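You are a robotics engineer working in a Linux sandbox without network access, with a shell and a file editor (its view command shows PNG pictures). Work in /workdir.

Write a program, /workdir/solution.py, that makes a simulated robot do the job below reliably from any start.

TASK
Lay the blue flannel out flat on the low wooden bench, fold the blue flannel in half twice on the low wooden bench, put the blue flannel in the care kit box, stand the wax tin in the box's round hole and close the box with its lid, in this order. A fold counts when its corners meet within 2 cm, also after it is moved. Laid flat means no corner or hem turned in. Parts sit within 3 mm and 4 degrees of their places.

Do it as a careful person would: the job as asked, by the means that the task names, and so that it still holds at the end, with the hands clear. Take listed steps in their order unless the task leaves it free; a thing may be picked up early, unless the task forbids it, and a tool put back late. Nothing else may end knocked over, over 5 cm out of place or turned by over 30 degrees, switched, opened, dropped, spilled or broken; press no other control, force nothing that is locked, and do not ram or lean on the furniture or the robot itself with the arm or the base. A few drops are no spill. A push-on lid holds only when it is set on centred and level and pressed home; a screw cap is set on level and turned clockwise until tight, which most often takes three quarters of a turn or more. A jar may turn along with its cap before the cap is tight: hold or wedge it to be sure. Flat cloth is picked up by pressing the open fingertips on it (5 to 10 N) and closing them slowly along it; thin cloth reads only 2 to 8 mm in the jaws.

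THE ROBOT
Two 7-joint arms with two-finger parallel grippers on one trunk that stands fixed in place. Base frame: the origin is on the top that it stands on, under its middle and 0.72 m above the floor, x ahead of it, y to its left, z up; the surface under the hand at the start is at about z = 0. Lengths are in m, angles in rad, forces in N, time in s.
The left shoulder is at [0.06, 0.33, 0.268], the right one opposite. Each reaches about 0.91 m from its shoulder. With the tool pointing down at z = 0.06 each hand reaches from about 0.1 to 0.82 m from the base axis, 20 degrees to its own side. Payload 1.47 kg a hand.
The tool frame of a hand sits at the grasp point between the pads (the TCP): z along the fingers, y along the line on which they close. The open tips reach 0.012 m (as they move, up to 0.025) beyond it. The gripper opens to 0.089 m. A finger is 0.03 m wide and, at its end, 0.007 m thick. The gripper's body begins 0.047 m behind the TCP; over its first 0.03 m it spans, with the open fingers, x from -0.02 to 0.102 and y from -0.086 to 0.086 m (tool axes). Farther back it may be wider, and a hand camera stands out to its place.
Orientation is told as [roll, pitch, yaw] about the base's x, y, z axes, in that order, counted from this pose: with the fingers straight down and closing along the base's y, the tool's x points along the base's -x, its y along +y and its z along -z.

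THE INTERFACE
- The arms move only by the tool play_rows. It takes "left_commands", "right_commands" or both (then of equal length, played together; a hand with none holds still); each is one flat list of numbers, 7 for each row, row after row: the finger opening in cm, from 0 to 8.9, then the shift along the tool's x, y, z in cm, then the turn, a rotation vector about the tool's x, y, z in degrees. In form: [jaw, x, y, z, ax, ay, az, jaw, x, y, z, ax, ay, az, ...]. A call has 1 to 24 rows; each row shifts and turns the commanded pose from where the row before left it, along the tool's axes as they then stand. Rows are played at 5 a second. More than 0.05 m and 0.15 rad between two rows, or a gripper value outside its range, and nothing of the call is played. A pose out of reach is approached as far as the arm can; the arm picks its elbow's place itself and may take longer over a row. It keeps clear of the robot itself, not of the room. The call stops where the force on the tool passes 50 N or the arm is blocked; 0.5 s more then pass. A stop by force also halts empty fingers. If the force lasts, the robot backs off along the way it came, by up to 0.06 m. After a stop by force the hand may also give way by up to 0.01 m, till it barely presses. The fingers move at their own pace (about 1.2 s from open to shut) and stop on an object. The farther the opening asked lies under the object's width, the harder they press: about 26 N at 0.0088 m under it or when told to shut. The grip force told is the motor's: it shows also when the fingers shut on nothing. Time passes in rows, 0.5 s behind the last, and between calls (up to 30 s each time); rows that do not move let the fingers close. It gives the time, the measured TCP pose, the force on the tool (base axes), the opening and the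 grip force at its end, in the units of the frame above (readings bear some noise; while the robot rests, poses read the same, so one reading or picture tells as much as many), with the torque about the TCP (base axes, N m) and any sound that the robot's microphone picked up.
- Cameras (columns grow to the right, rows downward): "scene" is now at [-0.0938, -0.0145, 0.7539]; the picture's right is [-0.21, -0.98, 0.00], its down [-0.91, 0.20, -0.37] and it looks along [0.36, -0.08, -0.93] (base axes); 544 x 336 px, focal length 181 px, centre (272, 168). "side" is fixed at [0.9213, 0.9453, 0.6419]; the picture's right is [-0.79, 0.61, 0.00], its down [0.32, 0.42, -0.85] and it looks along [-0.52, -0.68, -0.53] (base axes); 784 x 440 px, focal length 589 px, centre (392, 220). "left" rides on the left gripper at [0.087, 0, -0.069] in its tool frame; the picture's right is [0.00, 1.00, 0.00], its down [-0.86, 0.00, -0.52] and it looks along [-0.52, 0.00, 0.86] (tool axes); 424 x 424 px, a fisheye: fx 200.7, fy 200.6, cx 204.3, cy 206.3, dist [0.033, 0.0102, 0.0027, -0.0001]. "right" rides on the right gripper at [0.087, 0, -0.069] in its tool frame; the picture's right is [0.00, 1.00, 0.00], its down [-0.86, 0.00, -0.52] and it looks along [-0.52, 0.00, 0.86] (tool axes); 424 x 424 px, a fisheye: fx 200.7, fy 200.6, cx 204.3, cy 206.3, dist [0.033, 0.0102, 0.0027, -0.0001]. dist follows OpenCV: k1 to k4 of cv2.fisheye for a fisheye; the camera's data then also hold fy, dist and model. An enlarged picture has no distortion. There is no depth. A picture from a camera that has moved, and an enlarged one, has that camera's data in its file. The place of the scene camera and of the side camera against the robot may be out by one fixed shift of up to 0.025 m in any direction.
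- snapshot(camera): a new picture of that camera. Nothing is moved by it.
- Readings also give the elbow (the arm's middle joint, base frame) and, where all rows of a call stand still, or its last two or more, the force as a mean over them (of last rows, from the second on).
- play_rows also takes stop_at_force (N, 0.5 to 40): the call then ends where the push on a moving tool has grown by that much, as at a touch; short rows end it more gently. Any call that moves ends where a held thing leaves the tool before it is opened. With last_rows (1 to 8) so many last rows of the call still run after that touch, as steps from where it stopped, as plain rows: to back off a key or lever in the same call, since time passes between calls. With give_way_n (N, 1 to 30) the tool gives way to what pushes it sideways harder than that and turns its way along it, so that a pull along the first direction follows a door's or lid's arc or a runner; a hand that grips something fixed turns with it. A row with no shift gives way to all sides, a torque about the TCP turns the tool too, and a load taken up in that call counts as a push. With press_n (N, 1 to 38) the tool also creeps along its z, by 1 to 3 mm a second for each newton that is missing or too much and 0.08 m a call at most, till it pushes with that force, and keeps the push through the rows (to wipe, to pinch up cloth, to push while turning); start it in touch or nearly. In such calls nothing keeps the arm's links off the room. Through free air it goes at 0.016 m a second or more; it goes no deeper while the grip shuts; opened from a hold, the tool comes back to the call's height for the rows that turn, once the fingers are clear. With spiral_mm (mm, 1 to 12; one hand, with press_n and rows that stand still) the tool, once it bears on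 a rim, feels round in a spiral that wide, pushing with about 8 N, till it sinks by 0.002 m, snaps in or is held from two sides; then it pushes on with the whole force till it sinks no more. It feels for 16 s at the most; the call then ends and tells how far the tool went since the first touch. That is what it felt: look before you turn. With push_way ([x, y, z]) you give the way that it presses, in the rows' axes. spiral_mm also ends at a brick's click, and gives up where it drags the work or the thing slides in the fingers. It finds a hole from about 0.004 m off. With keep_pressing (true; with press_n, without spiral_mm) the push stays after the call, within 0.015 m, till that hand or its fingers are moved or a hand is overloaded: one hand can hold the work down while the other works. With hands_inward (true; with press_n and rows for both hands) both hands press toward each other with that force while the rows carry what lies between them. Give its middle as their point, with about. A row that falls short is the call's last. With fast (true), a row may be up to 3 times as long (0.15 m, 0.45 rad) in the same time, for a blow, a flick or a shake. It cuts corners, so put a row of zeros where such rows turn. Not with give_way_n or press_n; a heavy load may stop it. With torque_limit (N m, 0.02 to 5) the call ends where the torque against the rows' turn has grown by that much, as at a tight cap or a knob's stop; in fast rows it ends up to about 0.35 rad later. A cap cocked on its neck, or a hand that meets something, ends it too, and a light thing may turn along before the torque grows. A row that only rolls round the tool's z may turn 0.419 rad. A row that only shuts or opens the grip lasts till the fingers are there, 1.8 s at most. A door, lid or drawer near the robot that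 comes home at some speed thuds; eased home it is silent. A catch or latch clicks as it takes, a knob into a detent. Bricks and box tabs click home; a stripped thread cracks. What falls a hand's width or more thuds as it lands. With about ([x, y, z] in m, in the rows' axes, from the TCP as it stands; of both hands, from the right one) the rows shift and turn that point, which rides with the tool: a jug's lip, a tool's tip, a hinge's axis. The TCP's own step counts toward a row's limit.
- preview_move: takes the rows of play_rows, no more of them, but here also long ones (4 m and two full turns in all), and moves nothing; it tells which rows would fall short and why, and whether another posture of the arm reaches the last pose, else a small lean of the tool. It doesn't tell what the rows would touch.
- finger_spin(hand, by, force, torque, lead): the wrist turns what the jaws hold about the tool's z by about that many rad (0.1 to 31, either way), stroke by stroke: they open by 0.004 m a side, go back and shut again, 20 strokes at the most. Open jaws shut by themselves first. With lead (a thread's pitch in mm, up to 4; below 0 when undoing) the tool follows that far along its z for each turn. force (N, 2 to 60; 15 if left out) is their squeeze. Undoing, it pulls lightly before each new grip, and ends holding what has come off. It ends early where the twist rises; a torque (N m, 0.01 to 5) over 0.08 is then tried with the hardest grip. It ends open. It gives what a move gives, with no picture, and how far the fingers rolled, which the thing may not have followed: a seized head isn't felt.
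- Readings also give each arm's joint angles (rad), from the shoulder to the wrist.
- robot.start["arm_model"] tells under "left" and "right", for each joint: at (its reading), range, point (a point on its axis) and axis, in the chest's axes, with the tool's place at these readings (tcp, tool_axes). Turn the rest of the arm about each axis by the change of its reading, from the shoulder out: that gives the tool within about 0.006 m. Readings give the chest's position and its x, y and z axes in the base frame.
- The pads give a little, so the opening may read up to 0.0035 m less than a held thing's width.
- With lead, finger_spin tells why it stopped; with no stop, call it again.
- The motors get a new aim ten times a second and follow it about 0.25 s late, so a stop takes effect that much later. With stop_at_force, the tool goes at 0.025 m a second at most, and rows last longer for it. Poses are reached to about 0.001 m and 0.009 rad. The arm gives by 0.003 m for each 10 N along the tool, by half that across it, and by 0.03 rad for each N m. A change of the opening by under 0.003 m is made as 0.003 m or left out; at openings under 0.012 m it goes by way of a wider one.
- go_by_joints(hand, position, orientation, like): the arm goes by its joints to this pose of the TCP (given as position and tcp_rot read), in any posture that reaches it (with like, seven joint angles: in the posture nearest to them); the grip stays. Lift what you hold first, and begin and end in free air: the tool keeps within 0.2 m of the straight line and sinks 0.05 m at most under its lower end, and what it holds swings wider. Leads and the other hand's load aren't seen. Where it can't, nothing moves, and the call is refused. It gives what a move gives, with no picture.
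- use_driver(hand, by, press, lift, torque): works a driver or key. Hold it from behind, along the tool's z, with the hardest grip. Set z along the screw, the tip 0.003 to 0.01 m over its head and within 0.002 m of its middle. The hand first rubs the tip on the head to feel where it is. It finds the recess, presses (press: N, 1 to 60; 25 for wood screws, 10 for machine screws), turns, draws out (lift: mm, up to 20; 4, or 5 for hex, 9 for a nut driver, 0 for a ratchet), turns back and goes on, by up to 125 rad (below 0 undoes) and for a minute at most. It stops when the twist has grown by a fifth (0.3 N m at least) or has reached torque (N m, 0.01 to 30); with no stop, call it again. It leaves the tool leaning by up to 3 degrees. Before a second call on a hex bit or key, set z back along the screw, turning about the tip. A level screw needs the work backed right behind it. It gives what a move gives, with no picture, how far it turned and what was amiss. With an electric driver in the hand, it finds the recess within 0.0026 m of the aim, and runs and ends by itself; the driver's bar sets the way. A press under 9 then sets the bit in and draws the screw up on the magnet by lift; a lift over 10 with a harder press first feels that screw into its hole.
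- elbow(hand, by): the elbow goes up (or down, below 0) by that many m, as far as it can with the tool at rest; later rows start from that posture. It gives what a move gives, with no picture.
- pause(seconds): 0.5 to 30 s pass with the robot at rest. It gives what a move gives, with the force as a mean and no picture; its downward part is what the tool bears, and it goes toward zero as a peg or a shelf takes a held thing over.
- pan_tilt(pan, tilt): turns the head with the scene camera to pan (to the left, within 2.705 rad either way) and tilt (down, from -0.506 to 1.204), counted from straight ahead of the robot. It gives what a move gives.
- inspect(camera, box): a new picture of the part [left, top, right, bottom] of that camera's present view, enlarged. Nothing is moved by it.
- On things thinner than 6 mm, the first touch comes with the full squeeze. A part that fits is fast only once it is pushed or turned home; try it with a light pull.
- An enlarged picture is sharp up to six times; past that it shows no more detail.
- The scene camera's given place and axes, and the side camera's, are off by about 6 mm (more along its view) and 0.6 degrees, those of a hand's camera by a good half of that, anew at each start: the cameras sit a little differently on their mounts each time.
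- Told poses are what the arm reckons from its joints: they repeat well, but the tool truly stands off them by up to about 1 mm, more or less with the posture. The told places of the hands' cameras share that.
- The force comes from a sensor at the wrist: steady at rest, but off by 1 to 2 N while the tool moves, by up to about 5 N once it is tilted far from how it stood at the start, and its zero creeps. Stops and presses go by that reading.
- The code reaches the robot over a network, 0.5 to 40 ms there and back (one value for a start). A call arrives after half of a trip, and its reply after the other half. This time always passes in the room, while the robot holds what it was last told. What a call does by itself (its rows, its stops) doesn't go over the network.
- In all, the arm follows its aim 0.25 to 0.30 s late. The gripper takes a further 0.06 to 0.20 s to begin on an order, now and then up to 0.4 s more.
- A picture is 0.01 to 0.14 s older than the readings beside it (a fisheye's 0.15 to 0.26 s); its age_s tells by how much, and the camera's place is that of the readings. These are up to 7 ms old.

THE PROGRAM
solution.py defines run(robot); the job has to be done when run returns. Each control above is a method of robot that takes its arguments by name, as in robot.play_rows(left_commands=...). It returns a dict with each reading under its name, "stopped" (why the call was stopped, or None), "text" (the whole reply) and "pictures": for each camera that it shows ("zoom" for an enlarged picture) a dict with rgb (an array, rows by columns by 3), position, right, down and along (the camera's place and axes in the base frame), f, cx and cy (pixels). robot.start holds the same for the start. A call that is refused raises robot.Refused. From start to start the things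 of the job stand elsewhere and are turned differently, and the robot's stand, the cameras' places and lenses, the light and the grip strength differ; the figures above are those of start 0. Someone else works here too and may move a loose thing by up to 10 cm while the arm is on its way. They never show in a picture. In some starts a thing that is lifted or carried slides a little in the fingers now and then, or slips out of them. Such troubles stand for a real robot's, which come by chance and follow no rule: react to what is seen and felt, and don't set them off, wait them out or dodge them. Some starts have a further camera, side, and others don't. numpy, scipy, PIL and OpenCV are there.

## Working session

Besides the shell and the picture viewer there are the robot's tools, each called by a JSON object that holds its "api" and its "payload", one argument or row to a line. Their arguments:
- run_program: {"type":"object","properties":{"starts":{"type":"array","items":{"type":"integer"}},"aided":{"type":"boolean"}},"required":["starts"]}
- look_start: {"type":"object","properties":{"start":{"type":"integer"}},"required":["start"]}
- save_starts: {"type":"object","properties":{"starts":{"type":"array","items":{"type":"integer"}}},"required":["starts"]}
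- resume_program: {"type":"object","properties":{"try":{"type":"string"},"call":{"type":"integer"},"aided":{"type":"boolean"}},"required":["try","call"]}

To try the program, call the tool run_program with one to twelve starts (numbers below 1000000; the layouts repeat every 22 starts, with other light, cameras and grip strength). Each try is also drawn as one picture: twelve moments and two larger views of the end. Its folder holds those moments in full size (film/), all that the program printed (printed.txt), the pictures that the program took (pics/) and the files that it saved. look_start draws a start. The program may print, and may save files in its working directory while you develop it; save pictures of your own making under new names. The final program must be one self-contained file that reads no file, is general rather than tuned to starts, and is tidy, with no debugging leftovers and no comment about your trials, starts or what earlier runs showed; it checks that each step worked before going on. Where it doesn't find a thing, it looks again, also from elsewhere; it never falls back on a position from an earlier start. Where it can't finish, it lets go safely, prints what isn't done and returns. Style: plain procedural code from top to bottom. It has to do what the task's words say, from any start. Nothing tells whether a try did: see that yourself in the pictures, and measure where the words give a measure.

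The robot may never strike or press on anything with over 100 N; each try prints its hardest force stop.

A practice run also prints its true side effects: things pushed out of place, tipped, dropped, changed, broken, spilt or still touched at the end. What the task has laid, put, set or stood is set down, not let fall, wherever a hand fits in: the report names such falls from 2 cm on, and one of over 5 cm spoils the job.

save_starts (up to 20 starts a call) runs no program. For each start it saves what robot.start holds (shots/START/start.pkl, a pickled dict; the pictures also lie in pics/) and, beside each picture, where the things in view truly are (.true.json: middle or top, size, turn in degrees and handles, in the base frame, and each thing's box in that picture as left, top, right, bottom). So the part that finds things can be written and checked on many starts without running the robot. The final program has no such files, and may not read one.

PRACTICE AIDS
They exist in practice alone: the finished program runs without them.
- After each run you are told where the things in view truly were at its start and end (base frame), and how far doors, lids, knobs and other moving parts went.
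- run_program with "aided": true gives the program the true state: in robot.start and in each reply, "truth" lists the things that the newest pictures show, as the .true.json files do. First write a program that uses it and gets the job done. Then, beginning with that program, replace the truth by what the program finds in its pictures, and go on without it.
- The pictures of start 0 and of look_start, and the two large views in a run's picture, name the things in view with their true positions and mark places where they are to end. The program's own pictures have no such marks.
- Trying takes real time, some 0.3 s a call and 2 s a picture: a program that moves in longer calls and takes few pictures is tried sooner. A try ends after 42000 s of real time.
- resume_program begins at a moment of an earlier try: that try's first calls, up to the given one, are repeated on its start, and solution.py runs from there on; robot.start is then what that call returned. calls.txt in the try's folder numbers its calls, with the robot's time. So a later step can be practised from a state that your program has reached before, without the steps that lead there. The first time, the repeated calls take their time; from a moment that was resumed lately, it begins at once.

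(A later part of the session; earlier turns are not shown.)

```bash
cd /workdir; cat src/clothact.py
```

```text
# ---------------------------------------------------------------- gripping the flannel

def come_down(grips):
    """From above onto the flannel, ready to stop at anything hard."""
    must(move({hand: changed(grip, z=0.05) for hand, grip in grips.items()}, jaw_step=0.02))
    if move(grips, step=0.01, stop_at_force=12):
        must(move(grips, step=0.005, stop_at_force=12))


def squeeze(tracks, press):
    """Presses the open fingertips on the cloth and shuts them along it."""
    if play({hand: track[:1] * 2 + track for hand, track in tracks.items()}, press_n=press):
        play({hand: [changed(measured(hand), jaw=min(p[6], width(hand))) for p in track] for hand, track in tracks.items()}, press_n=press)
    for _ in range(2):
        if min(ROBOT[hand + "_grasp_force"] for hand in tracks) < 15:
            call("pause", seconds=0.6)
    note_bite(tracks)


def with_opening(p, jaw):
    """The pose with another opening and the fingertips as high as before: wide open, the fingers reach less far."""
    return np.r_[p[:3] + tool_axes(p)[:, 2] * np.interp(jaw, (0.04, 0.06, 0.075, OPEN), (0, 0.004, 0.008, 0.013)), p[3:6], jaw]


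def levelled(grips):
    """Presses the open fingertips on the cloth; returns the grips rolled so that both fingers of each hand bear alike."""
    come_down({hand: with_opening(grip, grip[6]) for hand, grip in grips.items()})
    free = {hand: np.array(ROBOT[hand + "_torque"]) for hand in grips}
    for _ in range(2):
        play({hand: [with_opening(grip, grip[6])] * 4 for hand, grip in grips.items()}, press_n=7)
        twist = {hand: (ROBOT[hand + "_torque"] - free[hand])[:2] @ heading(grip[3]) for hand, grip in grips.items()}
        log("twist", twist)
        grips = {hand: tipped(grip, -left_of(heading(grip[3])), 0.04 * twist[hand]) for hand, grip in grips.items()}
    return grips


def shutting(grip):
    return [with_opening(grip, jaw) for jaw in (*np.linspace(grip[6], 0.013, 4), 0)]


def gather(grips, press=7):
    """Pushes the flannel up into a ridge between the fingertips."""
    squeeze({hand: shutting(grip) for hand, grip in levelled(grips).items()}, press)


def skim(grips, most):
    """Gathers the top of the flannel alone, with no more push than it takes. A hand that gets too little tries again a
    little farther in, one that gets too much tries clear of the ridge that it has made."""
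    for thickest in (most, most, most, 0.012):
        STAT.append("skim")
        gather(grips, 4.5)
        ways = {hand: left_of(heading(grip[3])) for hand, grip in grips.items()}
        grips = {hand: changed(grip, xy=grip[:2] + ways[hand] * np.copysign(0.023 if width(hand) > most else 0.005, ways[hand] @ (AT["flannel"] - grip[:2])))
                 for hand, grip in grips.items() if not 0.00195 < width(hand) < thickest}
        if not grips:
            return
        let_go(grips, 0.035)
    raise Trouble("the fingers caught nothing")


def scoop(hand, grip, inward):
    """One finger pushes the edge of the layers up against the other, which holds them down and gives way a little, so that
    the top layer doesn't bunch."""
    jaws = np.r_[np.arange(grip[6], 0.0125, -0.005), 0, 0]
    shares = np.minimum((grip[6] - jaws) / (grip[6] - 0.007), 1)
    come_down({hand: grip})
    squeeze({hand: [changed(grip, xy=grip[:2] + inward * share * ((grip[6] - 0.007) / 2 + V["draw"]), jaw=jaw) for jaw, share in zip(jaws, shares)]}, 8)


def let_go(hands, opening=0.04, press=3):
    """Opens the fingers while they press, which flattens what they held, and draws the hands up."""
    jaws = [0, 0, 0, *np.linspace(0.0133, opening, round(opening / 0.013))]
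    play({hand: [with_opening(measured(hand), jaw) for jaw in jaws] for hand in hands}, press_n=press)
    up = {hand: [changed(measured(hand), z=0.035, jaw=opening), leaned(hand, changed(measured(hand), z=0.1, jaw=opening, toward=(0, 0)))] for hand in hands}
    if move(up, step=[0.015, 0.04]):
        must(move(up, step=[0.015, 0.04]))


def free_hands():
    """Sets down whatever the hands hold, opens them and raises them, away from the other arm's shoulder."""
    for hand in sorted(HANDS, key=lambda hand: np.linalg.norm(measured(hand)[:2] - SHOULDER[other(hand)])):
        if holds(hand) and not holds(other(hand)):
            move({hand: changed(measured(hand), z=0.007)}, step=0.02, stop_at_force=5)
        if JAW[hand] == 0:
            move({hand: changed(measured(hand), jaw=width(hand) + 0.025)}, rest=2)
        p = measured(hand)
        out = p[:2] - SHOULDER[other(hand)]
        if p[2] < 0.09 or np.linalg.norm(out) < 0.22:
            clear = changed(p, xy=p[:2] + unit(out) * max(0.26 - np.linalg.norm(out), 0), z=max(p[2], 0.12), toward=(0, 0))
            move({hand: leaned(hand, clear)}, step=0.02, stop_at_force=20)


# ---------------------------------------------------------------- laying the flannel flat
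# A corner has its point, its two hems, and a side: which of them leads to the corner that the other hand takes.

def carried(p, pivot, to, turn):
    """A pose after the flannel has been turned about the pivot and brought with it to another place."""
    return np.r_[to + spun(p[:2] - pivot, turn), p[2], p[3] + turn, spun(p[4:6], turn), p[6]]


def carried_corner(corner, to):
    """A gripped corner as it lies when the hand has gone on to another pose."""
    grip, turn = corner["grip"], to[3] - corner["grip"][3]
    return dict(corner, grip=to, point=to[:2] + spun(corner["point"] - grip[:2], turn), hems=spun(corner["hems"], turn))


def with_grip(corner, misses):
    """The corner with a grip across a hem, short of the tip, the outer finger just off the cloth and the inner one clear of
    folds. After a miss it is the other hem, after more the bite is wider."""
    side, wider = corner["side"], 0.01 * min(misses // 2, 2)
    side ^= int(corner["runs"][1 - side] < min(40, corner["runs"][side])) ^ misses % 2
    hem = corner["hems"][side]
    return dict(corner, grip=pose(corner["point"] + V["along"] * hem + (0.015 + wider / 2) * left_of(hem) * (1 - 2 * side), 0.007, angle_of(hem), 0.04 + wider))


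def dragged(hand, corner, anchor):
    """The hand's pose when it has dragged a gripped corner away from the anchor."""
    end = drag_end(hand, anchor, corner["grip"][:2])
    return pose(end, 0.02, corner["grip"][3] + wrap(angle_of(anchor - end) - angle_of(corner["hems"].sum(0))), 0)


def spread_plan(corners, first, held):
    """The paths of both hands till the flannel lies at the work place, or None. The first hand brings its corner to held
    before the other takes its own."""
    trailing = 1 - 2 * corners["right"]["side"]
    centre, along = work_place(trailing)
    back = trailing * left_of(along)
    line = centre - back * (SIDE / 2 - 0.012)
    taken = {**corners, first: carried_corner(corners[first], held)}
    across = unit(taken["left"]["grip"][:2] - taken["right"]["grip"][:2])
    half, paths = (SIDE - sum((corner["grip"][:2] - corner["point"]) @ corner["hems"][corner["side"]] for corner in taken.values())) / 2, {}
    for hand, sign in zip(HANDS, (1, -1)):
        grip, hem = taken[hand]["grip"], taken[hand]["hems"][taken[hand]["side"]]
        yaw = grip[3] + wrap(angle_of(-sign * across) - angle_of(hem)) + wrap(angle_of(along) - angle_of(across))
        taking = [corners[hand]["grip"], held, held] if hand == first else [changed(grip, z=ABSENT), changed(grip, z=0.1), grip]
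        paths[hand] = taking + [changed(grip, xy=grip[:2] - 0.008 * sign * across, z=0.12, jaw=0),
                                pose(line + 0.36 * back + (half - 0.024) * sign * along, 0.275, yaw, 0), pose(line + half * sign * along, 0.01, yaw, 0)]
    paths = best_turns(paths)
    return paths and {"paths": paths, "centre": centre, "along": along, "back": back, "line": line,
                      "halves": half + np.array([-0.029, -0.02, -0.013, -0.008, -0.004, -0.001, 0.002, 0.0045, 0.007])}


def tease(corners):
    """Presses shut fingertips on the very tips of corners and draws them out of the heap, clear of its pleats."""
    paths = {}
    for hand, corner in corners.items():
        out, straighter = -unit(corner["hems"].sum(0)), int(np.argmax(corner["runs"]))
        way = spun(-corner["hems"][straighter], 0.8 - 1.6 * straighter)
        choices = [free_stretch(hand, corner["point"] - 0.005 * out, spun(way, turn), V["tease"] - 0.02 * abs(turn), -5, 0.015) for turn in (0, 0.4, -0.4, 0.8, -0.8, 1.2, -1.2)]
        paths[hand] = max(choices, key=lambda path: np.linalg.norm(path[2] - path[1]) if path else -1)
        STAT.append("tease %s%s(%d,%d):%.0f" % (hand[0], corner_name(corner["point"]), *corner["runs"], 1000 * np.linalg.norm(paths[hand][2] - paths[hand][1]) if paths[hand] else -1))
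    if len(paths) > 1 and all(paths.values()):
        before, after = (np.linalg.norm((paths["left"][k] - paths["right"][k])[:2]) for k in (1, 2))
        share = np.clip((0.272 - before) / max(after - before, 0.001), 0.4, 1)
        STAT.append("share%.2f" % share)
        paths = {hand: [*path[:2], path[1] + share * (path[2] - path[1])] for hand, path in paths.items()}
    if not stroke(paths, 5) and len(paths) > 1:
        STAT.append("singly")
        for hand, path in paths.items():
            stroke({hand: path}, 5)


def take_corner(hand, corner, misses):
    """Tells whether the fingers got a sound bite. They don't shut on more than one layer: that would tangle the flannel."""
    grip = corner["grip"]
    travel({hand: changed(grip, z=0.1)})
    come_down({hand: grip})
    play({hand: [grip] * 4}, press_n=7)
    STAT.append("(%d,%d)z%.1f" % (*corner["runs"], 1000 * measured(hand)[2]))
    if measured(hand)[2] > V["thick"] + 0.0005 * misses:
        must(move({hand: leaned(hand, changed(grip, z=0.1, toward=(0, 0)))}))
        tease({hand: corner})
        return False
    squeeze({hand: list(np.linspace(changed(grip, z=measured(hand)[2]), changed(grip, z=measured(hand)[2], jaw=0), 5))}, 7)
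    if 0.0017 < width(hand) < 0.012:
        return True
    let_go([hand], grip[6])
    return False


def first_corner(view, misses):
    """Chooses two neighbouring corners. Returns the hand that takes the surer one, the corners, the plan, and whether the
    second has to be looked for again once the first has been pulled."""
    found, outline = corners_around("left", view["outline"])
    lid_gaps = point_gaps(outline, footprint("lid"))
    under_lid = lid_gaps.min() < 0.012
    for doubt, a, b in neighbours(found, outline)[:8]:
        for corners in sorted(({"left": a, "right": b}, {"left": b, "right": a}), key=lambda c: -pair_room(c["left"]["point"], c["right"]["point"])):
            corners = {hand: with_grip(corner, misses) for hand, corner in corners.items()}
            room = {hand: min(finger_room(corner["grip"]) - 0.002, reach_room(hand, corner["point"], 0.04) + 0.02) for hand, corner in corners.items()}
            first = min(HANDS, key=lambda hand: corners[hand]["doubt"] + 100 * (room[hand] < 0) + 3.5 * (hand == "right")
                        + 8 * (under_lid and np.linalg.norm(corners[hand]["point"] - outline[lid_gaps.argmin()]) < 0.12))
            if room[first] < 0 or corners[first]["doubt"] > 4.5:
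                continue
            grip, away = corners[first]["grip"], corners[first]["grip"][:2] - corners[other(first)]["grip"][:2]
            if not under_lid and room[other(first)] > 0 and doubt < 6.5 and pair_room(corners["left"]["point"], corners["right"]["point"]) > -0.06:
                for pull in np.maximum(np.array([0.14, 0.18, 0.21, 0.24]) - np.linalg.norm(away), 0):
                    held = changed(grip, xy=grip[:2] + unit(away) * pull, z=0.012, jaw=0)
                    plan = finger_room(held) > 0 and spread_plan(corners, first, held)
                    if plan:
                        note_pair(corners, first, held)
                        return first, corners, plan, pull > 0.045
            tail = lid_gaps.argmin() if under_lid else np.linalg.norm(outline - grip[:2], axis=1).argmax()
            held = dragged(first, corners[first], outline[tail])
            moved = carried_corner(corners[first], held)
            hem = unit(moved["hems"].sum(0) + moved["hems"][moved["side"]])
            corners[other(first)] = with_grip({"point": moved["point"] + 0.28 * hem, "hems": np.array([-hem, -hem]), "runs": (0, 0), "side": 1 - moved["side"]}, 0)
            plan = spread_plan(corners, first, held)
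            log("pair", doubt, first, corners, held, bool(plan))
            if plan:
                note_pair(corners, first, held)
                return first, corners, plan, True
    raise Trouble("no corner can be taken")


def second_corner(first, corner, near, misses):
    """Looks with the free hand for the neighbour of the corner that the first hand holds."""
    hand, choices = other(first), []
    for found, side in product(corners_around(hand, rectangle(near, 0, (0.21, 0.21)))[0], (0, 1)):
        chord = corner["point"] - found["point"]
        misfit = max(np.linalg.norm(chord) - 0.305, 0) * 200 + max(0.23 - np.linalg.norm(chord), 0) * 20 + 2.5 * (1 - found["hems"][side] @ unit(chord))
        choices.append((found["doubt"] + misfit + 10 * min(np.linalg.norm(found["point"] - near), 0.1) + (side == corner["side"]), dict(found, side=side)))
    for (doubt, found), more in product(sorted(choices, key=lambda choice: choice[0]), (0, 1)):
        if doubt < 8 and np.linalg.norm(corner["point"] - found["point"]) > 0.12:
            corners = {first: dict(corner, side=1 - found["side"]), hand: with_grip(found, misses + more)}
            plan = finger_room(corners[hand]["grip"]) > 0.002 and reach_room(hand, found["point"], 0.04) > -0.02 and spread_plan(corners, first, corner["grip"])
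            log("second", doubt, corners[hand], bool(plan))
            if plan:
                note_pair(corners, first, corner["grip"])
                return corners, plan
    raise Trouble("no second corner can be taken")


def trail(hand, end):
    """Lays what hangs from one hand out in a line, from above the anchor to the end."""
    must(move({hand: [leaned(hand, changed(end, xy=hanging_anchor(hand), z=0.3)), end]}, step=0.035))
    AT["flannel"] = (hanging_anchor(hand) + end[:2]) / 2


def hanging_anchor(hand):
    return work_place(-1)[0] + np.array([0.04, -0.17] if hand == "left" else [0.0, 0.19])


def pull_taut(plan):
    """Moves the raised hands apart till the hem between them pulls; returns half their distance."""
    tops, along = {hand: path[4] for hand, path in plan["paths"].items()}, plan["along"]
    middle, pulls = (tops["left"][:2] + tops["right"][:2]) / 2, []
    for half in plan["halves"]:
        must(move({hand: leaned(hand, changed(tops[hand], xy=middle + sign * along * half)) for hand, sign in zip(HANDS, (1, -1))}))
        pulls.append((np.array(ROBOT["right_wrist_force"]) - ROBOT["left_wrist_force"])[:2] @ along / 2)
        if pulls[-1] > min(pulls[0], 0.3) + 0.6:
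            break
    log("span", 2 * half, np.round(pulls, 2))
< truncated lines 255-425 >
... first corner is longer than the other."""
    corners = corners_of(view)
    return np.linalg.norm(corners[0] - corners[2]) - np.linalg.norm(corners[1] - corners[3])


def diagonal_turn(view):
    """The direction of the diagonal from the first corner as a doubled angle, so that the other diagonal has the opposite one."""
    corners = corners_of(view)
    return heading(2 * angle_of(corners[0] - corners[2]))


def square_up(view, excess):
    """Stretches the diagonal that is too short: cloth gives on the bias, and the corners of a skewed square don't meet in a fold."""
    corners, k, pull = corners_of(view), int(excess > 0), abs(excess) / 3.1 + 0.0035
    for inset in (0.045, 0.065, 0.085):
        for ends in sorted(corners[[[k, k + 2], [k + 2, k]]], key=lambda ends: -pair_room(*ends)):
            ways = [unit(end - corners.mean(0)) for end in ends]
            if stroke({hand: free_stretch(hand, end - inset * way, way, pull) for hand, end, way in zip(HANDS, ends, ways)}, 5):
                STAT.append("diag %s%s in%.0f pull%.1f" % (corner_name(ends[0]), corner_name(ends[1]), 1000 * inset, 1000 * pull))
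                return
    raise Trouble("the flannel can't be pulled square")


# ---------------------------------------------------------------- folding the flannel

def tipped(p, way, angle):
    """The pose with the wrist tipped along way about the fingertips."""
    return pose_of(p[:3], Rot.from_rotvec(np.r_[left_of(way) * angle, 0]).as_matrix() @ tool_axes(p), p[3], p[6])


def leave_crease(hands, way, ahead, rise, opening):
    """Opens the fingers backward and draws the hands away forward, so that the crease lies down."""
    paths = {}
    for hand in hands:
        p = changed(measured(hand), jaw=0.016)
        closing = tool_axes(p)[:, 1]
        p[:3] -= 0.004 * closing * np.sign(closing[:2] @ way)
        away = changed(p, xy=p[:2] + ahead * way, z=p[2] + rise, jaw=opening)
        paths[hand] = [p, away, leaned(hand, changed(away, z=0.1, toward=(0, 0)))]
    must(move({hand: path[0] for hand, path in paths.items()}, rest=2))
    must(move({hand: path[1:] for hand, path in paths.items()}, step=[0.008, 0.03]))


def fold_plan(grips, thick, tip, outlook):
    """The hands' paths for a fold: they take the flannel on the line of the fold, lift it till both halves hang, and lay
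    them down together, tipped forward. The half that faces along the way comes to lie underneath."""
    hang = (SIDE - grips["left"][6]) / 2
    landing = ((hang + 0.08, hang + 0.029, 0), (hang - 0.01, hang - 0.015, 0.3 * tip), (0.025, 0.019 + thick, tip), (0, 0.008 + thick, tip))
    middle, way, turn = landing_place(grips, landing, outlook)
    pivot, crease, paths = (grips["left"][:2] + grips["right"][:2]) / 2, middle + crease_ahead(grips) * way, {}
    share = next((share for share in (1, 0.8, 0.6, 0.4, 0.2) if all(
        within_reach(hand, tipped(carried(grip, pivot, crease + 0.035 * way, turn), way, share * tip)) for hand, grip in grips.items())), 0)
    STAT.append("way%.0f turn%.0f tip%.2f" % (np.degrees(angle_of(way)), np.degrees(turn), share * tip))
    for hand, grip in grips.items():
        down = [tipped(changed(carried(grip, pivot, crease - behind * way, turn), z=z, jaw=0), way, share * angle) for behind, z, angle in landing]
        top = changed(grip, z=down[0][2], jaw=0)
        paths[hand] = np.array([grip, top, carried(top, pivot, (pivot + crease - landing[0][0] * way) / 2, turn / 2)] + down)
    paths = best_turns(paths)
    if paths is None:
        raise Trouble("the hands have no room to fold")
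    log("fold paths", paths, way_gap(paths["left"], paths["right"]))
    return {"paths": paths, "pivot": pivot, "middle": middle, "way": way, "turn": turn}


def fold(plan, take, creases):
    """creases: the ways that the creases face which the flannel has already."""
    paths = plan["paths"]
    travel({hand: changed(path[0], z=0.1) for hand, path in paths.items()})
    take({hand: path[0] for hand, path in paths.items()})
    for hand, path in paths.items():
        inward = unit(plan["pivot"] - path[0, :2])
        path[:, :2] += spun(inward * ((measured(hand) - path[0])[:2] @ inward - 0.0005), path[:, 3] - path[0, 3])
    spy("fold pinched", np.r_[plan["pivot"], 0.02], 0.17)
    AT["flannel"], AT["creases"] = plan["middle"], [spun(known, plan["turn"]) for known in creases] + [plan["way"]]
    must(move({hand: path[1:4] for hand, path in paths.items()}, step=0.025, rest=2))
    note_bite(paths)
    must(move({hand: path[4:] for hand, path in paths.items()}, step=0.02))
    spy("fold landed", np.r_[plan["middle"], 0.01], 0.18)
    leave_crease(HANDS, plan["way"], 0.0355, 0.006, 0.036)


def take_single(grips):
    gather(grips)
    note_gather(grips)
    if not all(0.0015 < width(hand) < 0.006 and measured(hand)[2] < 0.0032 for hand in HANDS):
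        let_go(HANDS, grips["left"][6], 7)
        raise Trouble("the fingers got a poor bite")


def take_double(grips, hem_hand):
    """Gathers both layers. At the hems the lower one would stay behind, so the upper is first slid inward; then the hand
    rolls outward, and the corners of its pads bear on the bared edge of the lower one."""
    crease_hand, inward = other(hem_hand), heading(grips[hem_hand][3])
    for least in (0.0033, 0.0033, 0.0026):
        STAT.append("\n   d%.0f r%.2f" % (1000 * V["drag"], V["roll"]))
        level = levelled({**grips, hem_hand: changed(grips[hem_hand], xy=grips[hem_hand][:2] - V["drag"] * inward, z=0.008, toward=(0, 0))})
        start, holding = (changed(level[hand], z=measured(hand)[2]) for hand in (hem_hand, crease_hand))
        note_view(hem_hand, "landed")
        slid = changed(start, xy=grips[hem_hand][:2])
        play({hem_hand: [start] * 2 + list(np.linspace(start, slid, 6)), crease_hand: [holding] * 8}, press_n=V["light"])
        note_view(hem_hand, "slid")
        rolled = changed(tipped(slid, -inward, V["roll"]), z=slid[2] + 0.015 * V["roll"] - 0.001)
        play({hem_hand: list(np.linspace(slid, rolled, 4)), crease_hand: [holding] * 4}, press_n=V["light"])
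        note_view(hem_hand, "rolled")
        rolled, holding = changed(rolled, z=measured(hem_hand)[2] + 0.001), changed(holding, z=measured(crease_hand)[2] + 0.001)
        if V["twice"]:
            squeeze({hem_hand: shutting(rolled)}, 7)
            note_view(hem_hand, "scored")
            play({hem_hand: [rolled if k else changed(rolled, jaw=0) for k in range(3)]}, press_n=5)
            play({hem_hand: list(np.linspace(rolled, slid, 4)) + list(np.linspace(slid, start, 5))}, press_n=V["light"])
            note_view(hem_hand, "back")
            squeeze({hem_hand: shutting(changed(start, z=start[2] + 0.001)), crease_hand: shutting(holding)}, 11)
            must(move({hem_hand: changed(tipped(measured(hem_hand), -inward, V["roll"]), z=0.01)}))
        else:
            squeeze({hem_hand: shutting(rolled), crease_hand: shutting(holding)}, 8)
        note_gather(grips, hem_hand)
        if least < width(hem_hand) < 0.009 and 0.0018 < width(crease_hand) < 0.009:
            return
        let_go(HANDS, 0.045, 7)
    raise Trouble("the fingers got a poor bite")


def fold_first(view):
    """What a side lacks in length is curled up at the hem that the hands held, so its true middle lies toward that hem."""
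    corners, held = corners_of(view), AT.get("hem", np.zeros(2))
    sides = (np.roll(corners, -1, 0) - corners) / side_lengths(corners)[:, None]
    curled = np.clip(SIDE + 0.0015 - side_lengths(corners), 0, 0.01) * (sides @ held)
    mids = (corners + np.roll(corners, -1, 0) + curled[:, None] * sides) / 2
    k = max(range(4), key=lambda k: pair_room(mids[k], mids[k - 2]))
    along, grips = unit(mids[k] - mids[k - 2]), {}
    for hand, mid, sign in zip(HANDS, (mids[k], mids[k - 2]), (1, -1)):
        choices = [pose(mid - sign * inset * along, 0.007, angle_of(along), 0.045) for inset in (0.012, 0.02, 0.028, 0.036)]
        grips[hand] = max(choices, key=lambda grip: min(finger_room(grip), 0.006))
    plan = fold_plan(grips, 0.0015, 0.35, lambda middle, way, turn: before_second(middle, way) - 0.015 * (spun(way, -turn) @ held > 0.5))
    if spun(plan["way"], -plan["turn"]) @ held > 0.5: STAT.append("UNDER")
    fold(plan, take_single, [])


def edge_toward(view, out):
    """The middle of the side of the flannel that faces about this way, on its very edge, and the side's normal."""
    corners = corners_of(view)
    sides = np.roll(corners, -1, 0) - corners
    k = cross(out, sides / side_lengths(corners)[:, None]).argmax()
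    mid, out = corners[k] + sides[k] / 2, -left_of(unit(sides[k]))
    d = view["outline"] - mid
    near = (np.abs(cross(out, d)) < 0.02) & (np.abs(d @ out) < 0.04)
    return mid + out * np.median(d[near] @ out), out


def fold_second(view):
    crease, hem = (edge_toward(view, sign * AT["creases"][0])[0] for sign in (1, -1))
    middle, across = (crease + hem) / 2, unit(hem - crease)
    hem_hand = "left" if second_room(middle, across) > second_room(middle, -across) else "right"
    STAT.append("hem %s" % hem_hand[0])
    grips = {hem_hand: pose(hem - (V["in"] + 0.015 * np.cos(V["roll"])) * across, 0.012, angle_of(-across), 0.045, V["roll"] * across),
             other(hem_hand): pose(crease + 0.017 * across, 0.012, angle_of(across), 0.045, -0.25 * across)}
    plan = fold_plan(grips, 0.0034, 0.55, lambda middle, way, turn: before_box(middle, way))
    fold(plan, lambda grips: take_double(grips, hem_hand), AT["creases"][:1])


def dress(view):
    """Strokes the top corner of the folded flannel outward, which lays it down if it stands up."""
    corners, boxed = corners_of(view), lies_in_box(view)
    corner = corners[(corners @ sum(AT["creases"])).argmin()]
    out = unit(corner - corners.mean(0))
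    path = [leaned("left", pose(corner + ahead * out, FLOOR * boxed + z, angle_of(out) + np.pi / 2, 0))
            for ahead, z in ((-0.05, 0.012), (-0.03, 0.0075), (-0.015, 0.006), (-0.006, 0.0055), (0.002, 0.0055))]
    path = [p for p in path if (inside(felt_outline(), rectangle(p, p[3], (0.03, 0.016))) if boxed else finger_room(p)) > 0.001]
    if len(path) > 1:
        path = best_turn("left", path)
        travel({"left": changed(path[0], z=0.08)})
        come_down({"left": path[0]})
        STAT.append("dress%d %s" % (len(path), "stop" if move({"left": path[1:]}, step=0.005, rest=2, stop_at_force=4) else ""))
        show("dressed", "left"); STAT.append("F%.1f" % ROBOT["left_wrist_force"][2])
        must(move({"left": [changed(measured("left"), z=0.04), leaned("left", changed(measured("left"), z=0.1, jaw=0.04))]}))


def into_box(view):
    """Takes the folded flannel by its last crease and draws it low over the box's near wall onto the felt."""
    crease, out = edge_toward(view, AT["creases"][1])
    aside = -np.sign(left_of(out) @ AT["creases"][0]) * 0.015
    point, (felt, forward) = crease + aside * left_of(out), way_into_box()
    grip = pose(point - 0.011 * out, 0.01, angle_of(out) + np.pi / 2, 0.042, 0.07 * out)
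    held = changed(grip, xy=point - (0.02 + V["draw"]) * out, z=0.04, jaw=0, toward=(0, 0))
    yaw = grip[3] + wrap(angle_of(forward) - angle_of(out))
    over = [leaned("left", pose(felt + aside * left_of(forward) + ahead * forward, z, yaw, 0))
            for ahead, z in ((-0.17, 0.035), (-0.135, 0.07), (-0.07, 0.07), (0.01, 0.05), (0.055, 0.016))]
    path = best_turn("left", [grip, held] + over)
    travel({"left": changed(path[0], z=0.1)})
    scoop("left", path[0], -out)
    must(move({"left": path[1]}, step=0.015, rest=2))
    note_bite(["left"])
    spy("scoop lifted", np.r_[point - 0.04 * out, 0.02], 0.12)
    if not holds("left"):
        raise Trouble("the fingers caught nothing")
    AT["flannel"], AT["creases"] = felt, [spun(way, yaw - grip[3]) for way in AT["creases"]]
    must(move({"left": path[2:]}, step=0.02))
    note_bite(["left"])
    spy("box landed", np.r_[felt, 0.03], 0.16)
    leave_crease(["left"], forward, 0.02, 0.025, 0.026)


def felt_outline():
    return rectangle(way_into_box()[0], AT["box"][2], (0.2, 0.2))


def lies_in_box(view):
    return inside(felt_outline(), view["outline"]) > -0.003


def pack_flannel():
    """Looks at the flannel and does the next thing that it needs, till it lies in the box, folded twice."""
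    folds, expected, failures, spreads, misses, teased, stroked, pulls, grain, upset, dressed = -1, -1, 0, 0, 0, 0, [], 0, np.zeros(2), False, False
    while ROBOT["clock"] < V["limit"] + 50 * expected * (not dressed):
        try:
            if upset:
                free_hands()
                find_things(sweep(0))
            view, upset = see_flannel((0.39, 0.39, 0.33, 0.26)[expected + 1]), False
            shown = folds_shown(view)
            cloth_stat(shown, view)
            if expected == 2 and len(AT.get("creases", [])) == 2: stack_stat()
            if shown is None or shown > expected or (shown == 0 and not stroked) or (shown == folds and failures > 3):
                shown = -1
            if view["area"] > 0.7 * SIDE**2:
                AT["creases"] = []
            failures *= shown == folds
            folds, expected = shown, shown + 1
            grain = grain * bool(stroked) + skew(view) * diagonal_turn(view) * (pulls == 0)
            excess = skew(view) + 0.003 * np.sign(grain @ diagonal_turn(view))
            if folds == 0 and abs(excess) > 0.003 + 0.001 * pulls and pulls < 3:
                pulls, expected = pulls + 1, 0
                square_up(view, excess)
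            elif folds == 0:
                fold_first(view)
            elif folds == 1:
                stroked, pulls, dressed = [], 0, False
                fold_second(view)
            elif folds == 2:
                expected, dressed = 2, not dressed
                if dressed:
                    dress(view)
                    continue
                locate("box")
                if lies_in_box(view):
                    return
                into_box(view)
            elif view["area"] > (0.95 if stroked else 0.8) * SIDE**2 and squarely(view) and len(stroked) < 4 and failures < 2:
                smooth(view, stroked)
            elif AT.get("creases") or failures > 1 or misses + teased > 4 or spreads > 3 or point_gaps(view["outline"], footprint("box")).min() < -0.02:
                spreads, misses, teased, stroked, pulls, failures = 0, 0, 0, [], 0, 0
                if not peel(view):
                    STAT.append("drag out")
                    drag_out(view)
            else:
                spreads, stroked, pulls = spreads + 1, [], 0
                outcome, failures = spread(view, misses, teased), 0
                spreads, misses, teased = (spreads, 0, 0) if outcome == "spread" else (spreads - 1, misses + (outcome == "missed"), teased + 1)
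        except Trouble as trouble:
            note_trouble(trouble)
            failures, upset = failures + 1, True
    raise Trouble("the flannel would not lie as it should")
```

```bash
cd /workdir; sed -n 253,428p src/clothact.py
```

```text
            break
    log("span", 2 * half, np.round(pulls, 2))
    STAT.append("span%.0f" % (2000 * half))
    return half - 0.002 * (pulls[-1] > 2)


def lay_out(plan):
    """Lifts the flannel by the two corners held and lays it down, its lower hem grazing the bench so that it trails."""
    paths, along, back = plan["paths"], plan["along"], plan["back"]
    must(move({hand: path[3] for hand, path in paths.items()}, step=0.025))
    if not all(map(holds, HANDS)):
        raise Trouble("a corner slipped out of the fingers")
    half = pull_taut(plan)
    spy("taut", np.r_[plan["line"] + 0.3 * back, 0.15], 0.32)
    must(move({hand: [leaned(hand, changed(paths[hand][5], xy=plan["line"] + back * behind + sign * along * half, z=z))
                      for behind, z in plan.get("descent", ((0.22, 0.237), (0.03, 0.022), (0, 0.007)))] for hand, sign in zip(HANDS, (1, -1))}, step=0.03))
    let_go(HANDS)
    AT["flannel"], AT["hem"], AT["creases"] = plan["centre"], -back, plan.get("creases", [])


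def spread(view, misses, teased):
    """Takes the flannel by two neighbouring corners and lays it out; tells what came of it. Where one slips, the other is kept."""
    first, corners, plan, look_again = first_corner(view, misses)
    pleated = {hand: corner for hand, corner in corners.items() if "doubt" in corner and min(corner["runs"]) < (52, 32, 0)[min(teased, 2)]}
    if pleated and view["area"] < 0.9 * SIDE**2:
        tease(pleated)
        return "teased"
    path = plan["paths"][first]
    corner, near = dict(corners[first], grip=path[0]), corners[other(first)]["point"]
    if not take_corner(first, corner, misses):
        return "missed"
    misses = 0
    must(move({first: [changed(p, z=0.012 + 0.018 * look_again, jaw=0) for p in path[:2]] + [path[1]]}, step=0.025))
    for _ in range(4):
        if look_again:
            corners, plan = second_corner(first, carried_corner(corner, measured(first)), near, misses)
        hand, look_again, corner = other(first), True, dict(corner, side=corners[first]["side"])
        corners = {first: corner, hand: dict(corners[hand], grip=plan["paths"][hand][2])}
        near = corners[hand]["point"]
        if not take_corner(hand, corners[hand], misses):
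            misses += 1
            continue
        try:
            lay_out(plan)
            return "spread"
        except Trouble:
            STAT.append("slip")
            if holds("left") == holds("right"):
                raise
        first = "left" if holds("left") else "right"
        corner = corners[first]
        move({other(first): leaned(other(first), changed(measured(other(first)), z=max(measured(other(first))[2], 0.12), jaw=0.04))})
        travel({})
        end = dragged(first, carried_corner(corner, measured(first)), hanging_anchor(first))
        end[3] = within_turn(first, end[:2], end[3])
        trail(first, end)
        near = end[:2] + 0.26 * unit(hanging_anchor(first) - end[:2])
    raise Trouble("the flannel would not spread")


def peel_plan(view, out):
    """Two places on the flannel along the side that faces out, and the hands' paths from there to the work place; or None."""
    spots = view["points"][cv2.distanceTransform(view["mask"], cv2.DIST_L2, 3) > 24][::3, :2]
    if not len(spots):
        return None
    ends = np.array([spots[(spots @ (out + 0.7 * sign * left_of(out))).argmax()] for sign in (1, -1)])
    ends = max(ends, ends[::-1], key=lambda ends: pair_room(*ends))
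    across, half = unit(ends[0] - ends[1]), np.linalg.norm(ends[0] - ends[1]) / 2
    if not 0.04 < half < 0.135:
        return None
    trailing = -np.sign(left_of(across) @ out)
    centre, along = work_place(trailing)
    back, turn = trailing * left_of(along), wrap(angle_of(along) - angle_of(across))
    line, lean = centre - back * (SIDE / 2 - 0.03), np.clip(10 * (0.075 - half), 0, 0.25)
    for askew in sorted(product((0, 1.1, -1.1), repeat=2), key=np.linalg.norm):
        paths = {}
        for hand, end, sign, by in zip(HANDS, ends, (1, -1), askew):
            yaw = angle_of(-sign * across) + by
            grip = leaned(hand, pose(end, 0.005, yaw, 0.035, -lean * heading(yaw)))
            top, down = (leaned(hand, pose(line + behind * back + half * sign * along, z, yaw + turn, 0, -lean * heading(yaw + turn)))
                         for behind, z in ((0.36, 0.34), (0, 0.01)))
            paths[hand] = [changed(grip, z=0.1), grip, grip, leaned(hand, changed(grip, z=0.16, jaw=0)), top, down]
        paths = all(finger_room(path[1]) > 0.002 and reach_room(hand, path[1][:2], 0.04) > 0 for hand, path in paths.items()) and best_turns(paths)
        if paths:
            STAT.append("askew%.1f/%.1f" % askew)
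            return {"paths": paths, "centre": centre, "along": along, "back": back, "line": line, "halves": np.arange(half - 0.002, 0.137, 0.006),
                    "creases": [spun(way, turn) for way in AT.get("creases", []) if way @ out > -0.7], "descent": ((0.24, 0.27), (0.01, 0.04), (-0.008, 0.025), (0, 0.007))}
    return None


def peel(view):
    """Lifts the flannel by two places of its top layer, so that its folds fall open, and lays it out. It is taken at the
    side opposite its last crease, else at its longest. Tells whether the hands had room to."""
    sides = np.roll(frame_of(view), -1, 0) - frame_of(view)
    outs = np.array([-left_of(unit(side)) for side in sides])
    for k in np.argsort(outs @ (AT["creases"][-1] + AT["creases"][0] / 2) if AT.get("creases") else -np.linalg.norm(sides, axis=1)):
        plan = peel_plan(view, outs[k])
        if plan:
            STAT.append("peel%.0f/%.0f" % (np.degrees(angle_of(outs[k])), 2000 * plan["halves"][0] + 4))
            travel({hand: path[0] for hand, path in plan["paths"].items()})
            skim({hand: path[1] for hand, path in plan["paths"].items()}, 0.0052 if len(AT.get("creases", [])) == 2 else 0.0033)
            lay_out(plan)
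            return True
    return False


def drag_out(view):
    """Lifts the flannel with the left hand, wherever there is room to take it, and lays it down in a line."""
    depth = cv2.distanceTransform(view["mask"], cv2.DIST_L2, 3)
    spots = view["points"][depth > min(28, 0.7 * depth.max())][::7, :2]
    gaps = np.array([point_gaps(spots, thing) for thing in things()])
    gaps[0] = np.abs(gaps[0] + WALL / 2)
    room = np.minimum(gaps.min(0) - 0.035, 0.75 - np.linalg.norm(spots - SHOULDER["left"], axis=1))
    free_corner = view["centre"] - 0.04 * sum(AT.pop("creases", []))
    spot = spots[(np.linalg.norm(spots - view["centre"], axis=1) + 5 * (spots - view["centre"]) @ (free_corner - view["centre"]) + 10 * np.minimum(room, 0)).argmax()]
    grip = best_turn("left", leaned("left", pose(spot, 0.01, angle_of(np.subtract(*frame_of(view)[:2])), 0.035)))
    travel({"left": changed(grip, z=0.1)})
    skim({"left": grip}, 0.0033)
    must(move({"left": leaned("left", changed(grip, z=0.2, jaw=0))}, step=0.03))
    anchor = hanging_anchor("left")
    end = drag_end("left", anchor, anchor)
    yaw = within_turn("left", end, grip[3])
    must(move({"left": leaned("left", pose((anchor + end) / 2, 0.41, yaw, 0))}, rest=4))
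    trail("left", pose(end, 0.008, yaw, 0))
    let_go(["left"])


def stroke(paths, press):
    """Glides shut fingertips over the flannel, which lays over what stands up, then presses and draws them on. Tells
    whether they had room to."""
    paths = all(paths.values()) and (best_turns(paths) if len(paths) > 1 else {hand: best_turn(hand, path) for hand, path in paths.items()})
    if not paths:
        return False
    travel({hand: leaned(hand, changed(path[0], z=0.08)) for hand, path in paths.items()})
    come_down({hand: path[0] for hand, path in paths.items()})
    must(move({hand: path[1] for hand, path in paths.items()}, step=0.008))
    rows = max(7, int(np.linalg.norm([path[2] - path[1] for path in paths.values()], axis=1).max() / 0.007))
    play({hand: [path[1]] * 3 + list(np.linspace(path[1], path[2], rows)) for hand, path in paths.items()}, press_n=press)
    must(move({hand: [changed(measured(hand), z=0.04), leaned(hand, changed(measured(hand), z=0.1, jaw=0.04))] for hand in paths}))
    return True


def free_stretch(hand, start, way, length, lead=0, height=0.007):
    """Where a stroke comes down to a height, lead millimetres along its way, and the ends of as much of it as there is
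    room for; or None."""
    stops = [leaned(hand, pose(start + 0.001 * k * way, 0.005, angle_of(way) + np.pi / 2, 0)) for k in range(min(lead, 0), round(1000 * length) + 1)]
    stops = stops[:np.cumprod([finger_room(p) > 0.002 and reach_room(hand, p[:2], 0.06) > 0 for p in stops]).sum()]
    return stops and [changed(stops[:max(lead, 0) + 1][-1], z=height), stops[:max(-lead, 0) + 1][-1], stops[-1]]


def smooth(view, done):
    """Strokes the two corners of a hem outward; done holds the ways that the stroked hems faced. First comes the hem that
    the hands held, which stands up in a ridge and is pushed over inward before it is drawn out, then the shortest hem,
    then the opposite one."""
    corners, kind = corners_of(view), len(done) % 3
    lengths, outward = side_lengths(corners), np.array([-left_of(unit(side)) for side in np.roll(corners, -1, 0) - corners])
    for k in np.argsort(lengths if kind == 1 else outward @ (done[-1] if kind else -AT.get("hem", outward[0]))):
        ends, paths = max(corners[[[k, (k + 1) % 4], [(k + 1) % 4, k]]], key=lambda ends: pair_room(*ends)), {}
        for hand, (end, far) in zip(HANDS, (ends, ends[::-1])):
            diagonal, apart = unit(end - corners.mean(0)), unit(end - far)
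            if kind:
                paths[hand] = free_stretch(hand, end - 0.012 * diagonal, unit(diagonal + 0.75 * apart), 0.028 + 0.6 * (SIDE - lengths[k]), -30)
            else:
                paths[hand] = free_stretch(hand, end - 0.016 * apart - 0.001 * (V["lead"] + 3) * outward[k], unit(outward[k] + 0.2 * apart),
                                           0.001 * V["lead"] + 0.012 + SIDE - min(lengths[k - 1], lengths[k - 3]), V["lead"], 0.017)
        if stroke(paths, 4):
            STAT.append("hem%d %.0f " % (kind, 1000 * lengths[k]) + "/".join("%s%s:%.0f" % (h[0], corner_name(e), 1000 * np.linalg.norm(paths[h][2][:2] - paths[h][1][:2])) for h, e in zip(HANDS, ends)))
            return done.append(outward[k])
    raise Trouble("no hem can be stroked")


def skew(view):
    """By how much the diagonal from the first corner is longer than the other."""
    corners = corners_of(view)
    return np.linalg.norm(corners[0] - corners[2]) - np.linalg.norm(corners[1] - corners[3])
```

```bash
cd /workdir; cat src/head.py src/devlog.py src/vis.py
```

```text
from itertools import combinations, permutations, product

import cv2
import numpy as np
from scipy.ndimage import gaussian_filter1d, map_coordinates, maximum_filter1d
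from scipy.optimize import least_squares
from scipy.spatial.transform import Rotation as Rot

HALF_PX = 0.5
HANDS = ("left", "right")
SHOULDER = {"left": np.array([0.06, 0.33]), "right": np.array([0.06, -0.33])}
FINGERS_DOWN = np.diag([-1.0, 1.0, -1.0])
TIP = 0.025                      # the shut fingertips lie this far beyond the TCP
OPEN = 0.089
SIDE = 0.295                     # of the square flannel
ABSENT = 9.0                     # the height, in a plan, of a hand that is not there yet

ROBOT = {}                       # the robot and its newest readings
JAW = {"left": OPEN, "right": OPEN}
AT = {}                          # where the things were last seen


class Trouble(Exception):
    """A step that could not be finished."""

import pickle, time, traceback
np.set_printoptions(precision=4, suppress=True, linewidth=200)
EVENTS = []
TAG = [""]
SIDECAM = {}
T0 = time.time()

def log(*a):
    with open("log.txt", "a") as f:
        print(f"[{ROBOT.get('clock', 0):6.1f} {time.time() - T0:5.0f}]", *a, file=f)

def note_picture(pic):
    EVENTS.append({"tag": TAG[0], "camera": pic["camera"], "position": pic["position"], "cx": pic["cx"], "clock": ROBOT["clock"], "truth": ROBOT.get("truth"),
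                   "mount": {k: v.copy() for k, v in MOUNT.items()}, "pose": {h: measured(h) for h in HANDS}})
    pickle.dump(EVENTS, open("events.pkl", "wb"))

def truth(name):
    for e in [ROBOT] + EVENTS[::-1] + [ROBOT["robot"].start]:
        for t in e.get("truth") or []:
            if t["name"] == name:
                return t

def show(tag, *hands):
    for h in hands or HANDS:
        log(tag, h, measured(h), "F", ROBOT[h + "_wrist_force"], "w", ROBOT[h + "_grip_width"], ROBOT[h + "_grasp_force"], "q", ROBOT[h + "_joint angles"])

def spy(tag, point, size=0.2):
    start = SIDECAM or ROBOT["robot"].start["pictures"]
    if "side" not in start:
        return
    TAG[0] = tag
    pic = start["side"]
    u, v = project(pic, point)
    r = size * pic["f"] / np.linalg.norm(point - pic["position"])
    box = np.clip([u - r, v - r * 0.56, u + r, v + r * 0.56], 0, [784, 440, 784, 440])
    if box[2] - box[0] > 20 and box[3] - box[1] > 10:
        picture("side", box)
    t = truth("blue flannel")
    log(tag, "true", t["own_corners"], t["top_z"], t["lies_open"])

STAT = []
V = {}

def check(name, place, share):
    t = truth({"box": "care kit box", "lid": "maple box lid", "tin": "red wax tin"}[name])
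    if t:
        log("check", name, TAG[0], "share %.2f" % share, "err mm", ((place[:2] - t["centre"][:2]) * 1000).round(1), "deg", np.degrees(wrap(place[2] - np.radians(t["yaw"]), np.pi)).round(1) * (name != "tin"),
            "z", place[3].round(4), place[4:], "true", t["centre"], t["tilt"])

def cloth_stat(shown, view):
    t = truth("blue flannel")
    text = "\n %.0fs s%s a%.2f" % (ROBOT["clock"], shown, view["area"] / SIDE**2)
    if t:
        oc = np.array(t["own_corners"])
        d = np.sort(np.linalg.norm(oc[:, None] - oc[None], axis=-1)[np.triu_indices(4, 1)])
        log("seen", shown, "true", t["own_corners"], t["lies_open"], t["top_z"])
        d = (d * 1000).round().astype(int)
        if d[0] > 240: text += " D%.0f/%.0f" % (1000 * (np.linalg.norm(oc[0] - oc[2]) - np.linalg.norm(oc[1] - oc[3])), 1000 * skew(view) * (1 if corner_name(corners_of(view)[0]) in "02" else -1))
        text += " %s o%.2f z%.0f" % (d[-1:] if d[-1] < 120 else d[:2] if d[1] < 120 else d[:4], t["lies_open"], t["top_z"] * 1000)
    STAT.append(text + ":")

def note_bite(hands):
    for hand in hands:
        show("bite", hand)
    STAT.append("/".join("%s%.1f" % (hand[0], width(hand) * 1000) for hand in hands))

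def corner_name(point):
    t = truth("blue flannel")
    if not t:
        return "?"
    d = np.linalg.norm(np.array(t["own_corners"])[:, :2] - point, axis=1)
    return str(d.argmin()) if d.min() < 0.012 else "x"

def note_corners(corners):
    log("corners", [(corner_name(c["point"]), c["point"], round(c["doubt"], 1)) for c in corners])

def note_pair(corners, first, held):
    STAT.append("pair(%s)" % " ".join(h[0] + corner_name(corners[h]["point"]) + "*" * (h == first) for h in HANDS) + "drag%.0f" % (1000 * np.linalg.norm(held[:2] - corners[first]["grip"][:2])))

def note_trouble(trouble):
    log(traceback.format_exc())
    STAT.append("!! " + str(trouble).replace("the commanded pose", "|").split("|")[0][:90])

def note_call(name):
    if name not in ("snapshot", "inspect"):
        with open("moves.txt", "a") as f:
            print("%.1f" % ROBOT["clock"], name, *[x for h in HANDS for x in (h[0], measured(h)[:4].round(3), np.round(ROBOT[h + "_joint angles"], 2), ROBOT[h + "_grip_width"], ROBOT[h + "_grasp_force"])], file=f)

def note_gather(grips, hem_hand=None):
    TAG[0] = "gathered"
    for hand in HANDS:
        show("gathered", hand); log("torque", ROBOT[hand + "_torque"])
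    picture(hem_hand or "left", (130, 200, 290, 360))
    t = truth("blue flannel")
    if t:
        a, b = grips["left"][:2], grips["right"][:2]
        oc = np.array(t["own_corners"])
        STAT.append("sym" + ",".join("%.0f" % (1000 * v) for v in cross(unit(a - b), oc[:, :2] - a)))

def note_stack(view, expected):
    if expected < 1 or not squarely(view) or view["area"] > 0.6 * SIDE**2 or "creases" not in AT:
        return
    corners = corners_of(view)
    order = np.argsort(corners @ np.sum(AT["creases"], 0))[:1 if len(AT["creases"]) == 2 else 2]
    boxed = point_gaps(AT["flannel"], footprint("box")) < 0
    for k in order:
        out = unit(unit(corners[k] - corners[k - 1]) + unit(corners[k] - corners[k - 3]))
        at = corners[k] - 0.012 * out
        yaw = best_turn("left", pose(at, 0.1, angle_of(-out), 0), 2 * np.pi)[3]
        for tag, height, ahead in (("stack above", 0.19, 0.0), ("stack aslant", 0.155, 0.11))[len(AT["creases"]) == 1:2 - boxed]:
            TAG[0] = "stack plain"
            try:
                pic = look_down(at, height, yaw, ahead=ahead)
            except Trouble:
                continue
            TAG[0] = tag
            enlarged(pic, np.c_[rectangle(at, 0, (0.06, 0.06)), np.full(4, 0.005)])

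def stack_stat():
    t = truth("blue flannel")
    if t:
        oc = np.array(t["own_corners"])
        q = 1000 * (oc[:, :2] - oc[:, :2].mean(0))
        w, c = AT["creases"][-1], AT["creases"][0]
        STAT.append(" ".join("%d(%.0f %.0f z%.0f)" % (k, -q[k] @ w, -q[k] @ c, 1000 * oc[k, 2]) for k in range(4)))

def note_view(hand, tag):
    TAG[0] = "take " + tag
    show(tag, hand)
    picture(hand, (130, 200, 290, 360))

# ---------------------------------------------------------------- cameras

MOUNT = {"left": np.zeros(6), "right": np.zeros(6)}


def frame(pic, mount=None):
    """Place and axes (columns: right, down, along) of a picture's camera, with the mount's error taken out."""
    axes = np.stack([pic["right"], pic["down"], pic["along"]], 1)
    if mount is None:
        mount = MOUNT.get(pic.get("camera"), np.zeros(6))
    return pic["position"] + axes @ mount[:3], axes @ Rot.from_rotvec(mount[3:]).as_matrix()


def bend(pic, t):
    k = pic["dist"]
    return t * (1 + k[0] * t**2 + k[1] * t**4 + k[2] * t**6 + k[3] * t**8)


def project(pic, points, mount=None):
    eye, axes = frame(pic, mount)
    d = (np.asarray(points, float) - eye) @ axes
    if pic.get("model") == "fisheye":
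        r = np.hypot(d[..., 0], d[..., 1]) + 1e-12
        scale = bend(pic, np.arctan2(r, d[..., 2])) / r
    else:
        scale = 1 / np.maximum(d[..., 2], 1e-6)
    return d[..., :2] * scale[..., None] * [pic["f"], pic.get("fy", pic["f"])] + [pic["cx"] - HALF_PX, pic["cy"] - HALF_PX]


def rays(pic, pixels, mount=None):
    eye, axes = frame(pic, mount)
    xy = (np.asarray(pixels, float) - [pic["cx"] - HALF_PX, pic["cy"] - HALF_PX]) / [pic["f"], pic.get("fy", pic["f"])]
    if pic.get("model") == "fisheye":
        r = np.linalg.norm(xy, axis=-1, keepdims=True) + 1e-12
        grid = np.linspace(0, 1.5, 600)
        xy = xy / r * np.tan(np.interp(r, bend(pic, grid), grid))
    d = np.concatenate([xy, np.ones_like(xy[..., :1])], -1) @ axes.T
    return eye, d / np.linalg.norm(d, axis=-1, keepdims=True)


def on_plane(pic, pixels, z, mount=None):
    eye, d = rays(pic, pixels, mount)
    return eye + d * ((z - eye[2]) / d[..., 2:])


def clear_view(pic, pixels):
    """Which pixels show the room, and not the gripper or the lens's rim."""
    u, v = pixels[..., 0], pixels[..., 1]
    h, w = pic["rgb"].shape[:2]
    ok = (u >= 1) & (v >= 1) & (u <= w - 2) & (v <= h - 2)
    if pic.get("model") == "fisheye":
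        ok &= (np.hypot(u - pic["cx"], v - pic["cy"]) < 212) & (v < pic["cy"] + 22)
    return ok


def top_view(pic, centre, half, z, cell=0.001):
    """The picture laid on the plane at height z: image (rows along x, columns along y), valid mask, cell centres."""
    steps = (np.arange(int(round(2 * half / cell))) + 0.5) * cell - half
    x, y = np.meshgrid(centre[0] + steps, centre[1] + steps, indexing="ij")
    points = np.stack([x, y, np.full_like(x, z)], -1)
    uv = project(pic, points).astype(np.float32)
    image = cv2.remap(np.ascontiguousarray(pic["rgb"], np.float32), uv[..., 0], uv[..., 1], cv2.INTER_CUBIC)
    return np.clip(image, 0, 255), clear_view(pic, uv), points


def peak_offset(a, b, c):
    return 0.5 * (a - c) / min(a - 2 * b + c, -1e-9)


def long_edges(fine, valid):
    """Where a band-passed view shows the outlines of things, as against the small marks of the bench."""
    strong = ((np.abs(fine) > 0.07) & valid).astype(np.uint8)
    _, labels, stats, _ = cv2.connectedComponentsWithStats(strong)
    long = np.maximum(stats[:, cv2.CC_STAT_WIDTH], stats[:, cv2.CC_STAT_HEIGHT]) > 35
    long[0] = False
    return long[labels]


def calibrate(camera, pics, centre):
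    """Finds how a camera really sits on its hand, from the bench's marks as several pictures show them."""
    size, reach = 11, 15
    matches = []
    views = []
    for pic in pics:
        image, valid, points = top_view(pic, centre, 0.32, 0.0)
        grey = np.log(image.mean(2) + 8)
        fine = cv2.GaussianBlur(grey, (0, 0), 1.3) - cv2.GaussianBlur(grey, (0, 0), 6)
        valid &= np.linalg.norm(points[..., :2] - pic["position"][:2], axis=-1) < 1.3 * pic["position"][2]
        valid &= (image[..., 0] > image[..., 2]) & ~long_edges(fine, valid)
        views.append((fine, cv2.erode(valid.astype(np.uint8), np.ones((2 * size + 5,) * 2), borderValue=0)))
    for a, b in combinations(range(len(pics)), 2):
        both = views[a][1] & views[b][1] & (camera in (pics[a]["camera"], pics[b]["camera"]))
        both[:size + reach] = both[-size - reach:] = both[:, :size + reach] = both[:, -size - reach:] = 0
        spots = cv2.goodFeaturesToTrack(views[a][0], 120, 0.001, 14, mask=both, blockSize=9)
        for j, i in ([] if spots is None else spots[:, 0].astype(int)):
            patch = views[a][0][i - size:i + size + 1, j - size:j + size + 1]
            wide = size + reach
            score = cv2.matchTemplate(views[b][0][i - wide:i + wide + 1, j - wide:j + wide + 1], patch, cv2.TM_CCOEFF_NORMED)
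            m, n = np.unravel_index(score.argmax(), score.shape)
            rivals = score[np.hypot(*(np.indices(score.shape) - [[[m]], [[n]]])) > 4.5].max()
            if score[m, n] < max(0.7, rivals + 0.15) or not (0 < m < 2 * reach and 0 < n < 2 * reach):
                continue
            shift = [m - reach + peak_offset(*score[m - 1:m + 2, n]), n - reach + peak_offset(*score[m, n - 1:n + 2]), 0]
            matches.append((a, b, project(pics[a], points[i, j]), project(pics[b], points[i, j] + 0.001 * np.array(shift))))
    if len(matches) < 20:
        return False
    index = np.array([m[:2] for m in matches])
    pixels = np.array([m[2:] for m in matches])

    def misfit(mount):
        seen = np.zeros((len(matches), 2, 2))
        for k, pic in enumerate(pics):
            seen[index == k] = on_plane(pic, pixels[index == k], 0.0, mount if pic["camera"] == camera else None)[:, :2]
        return np.r_[(seen[:, 0] - seen[:, 1]).ravel() * 1000, mount[:3] * 100, mount[3:] * 60]

    mount = np.zeros(6)
    for scale in (3.0, 1.0, 0.4):
        mount = least_squares(misfit, mount, loss="cauchy", f_scale=scale, x_scale=0.003).x
    agree = np.linalg.norm(misfit(mount)[:-6].reshape(-1, 2), axis=1) < 1.0
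    log("calibration", len(matches), agree.sum(), np.median(np.abs(misfit(mount)[:-6])), mount * 1000)
    if agree.sum() < 15:
        return False
    MOUNT[camera] = mount
    return True
```

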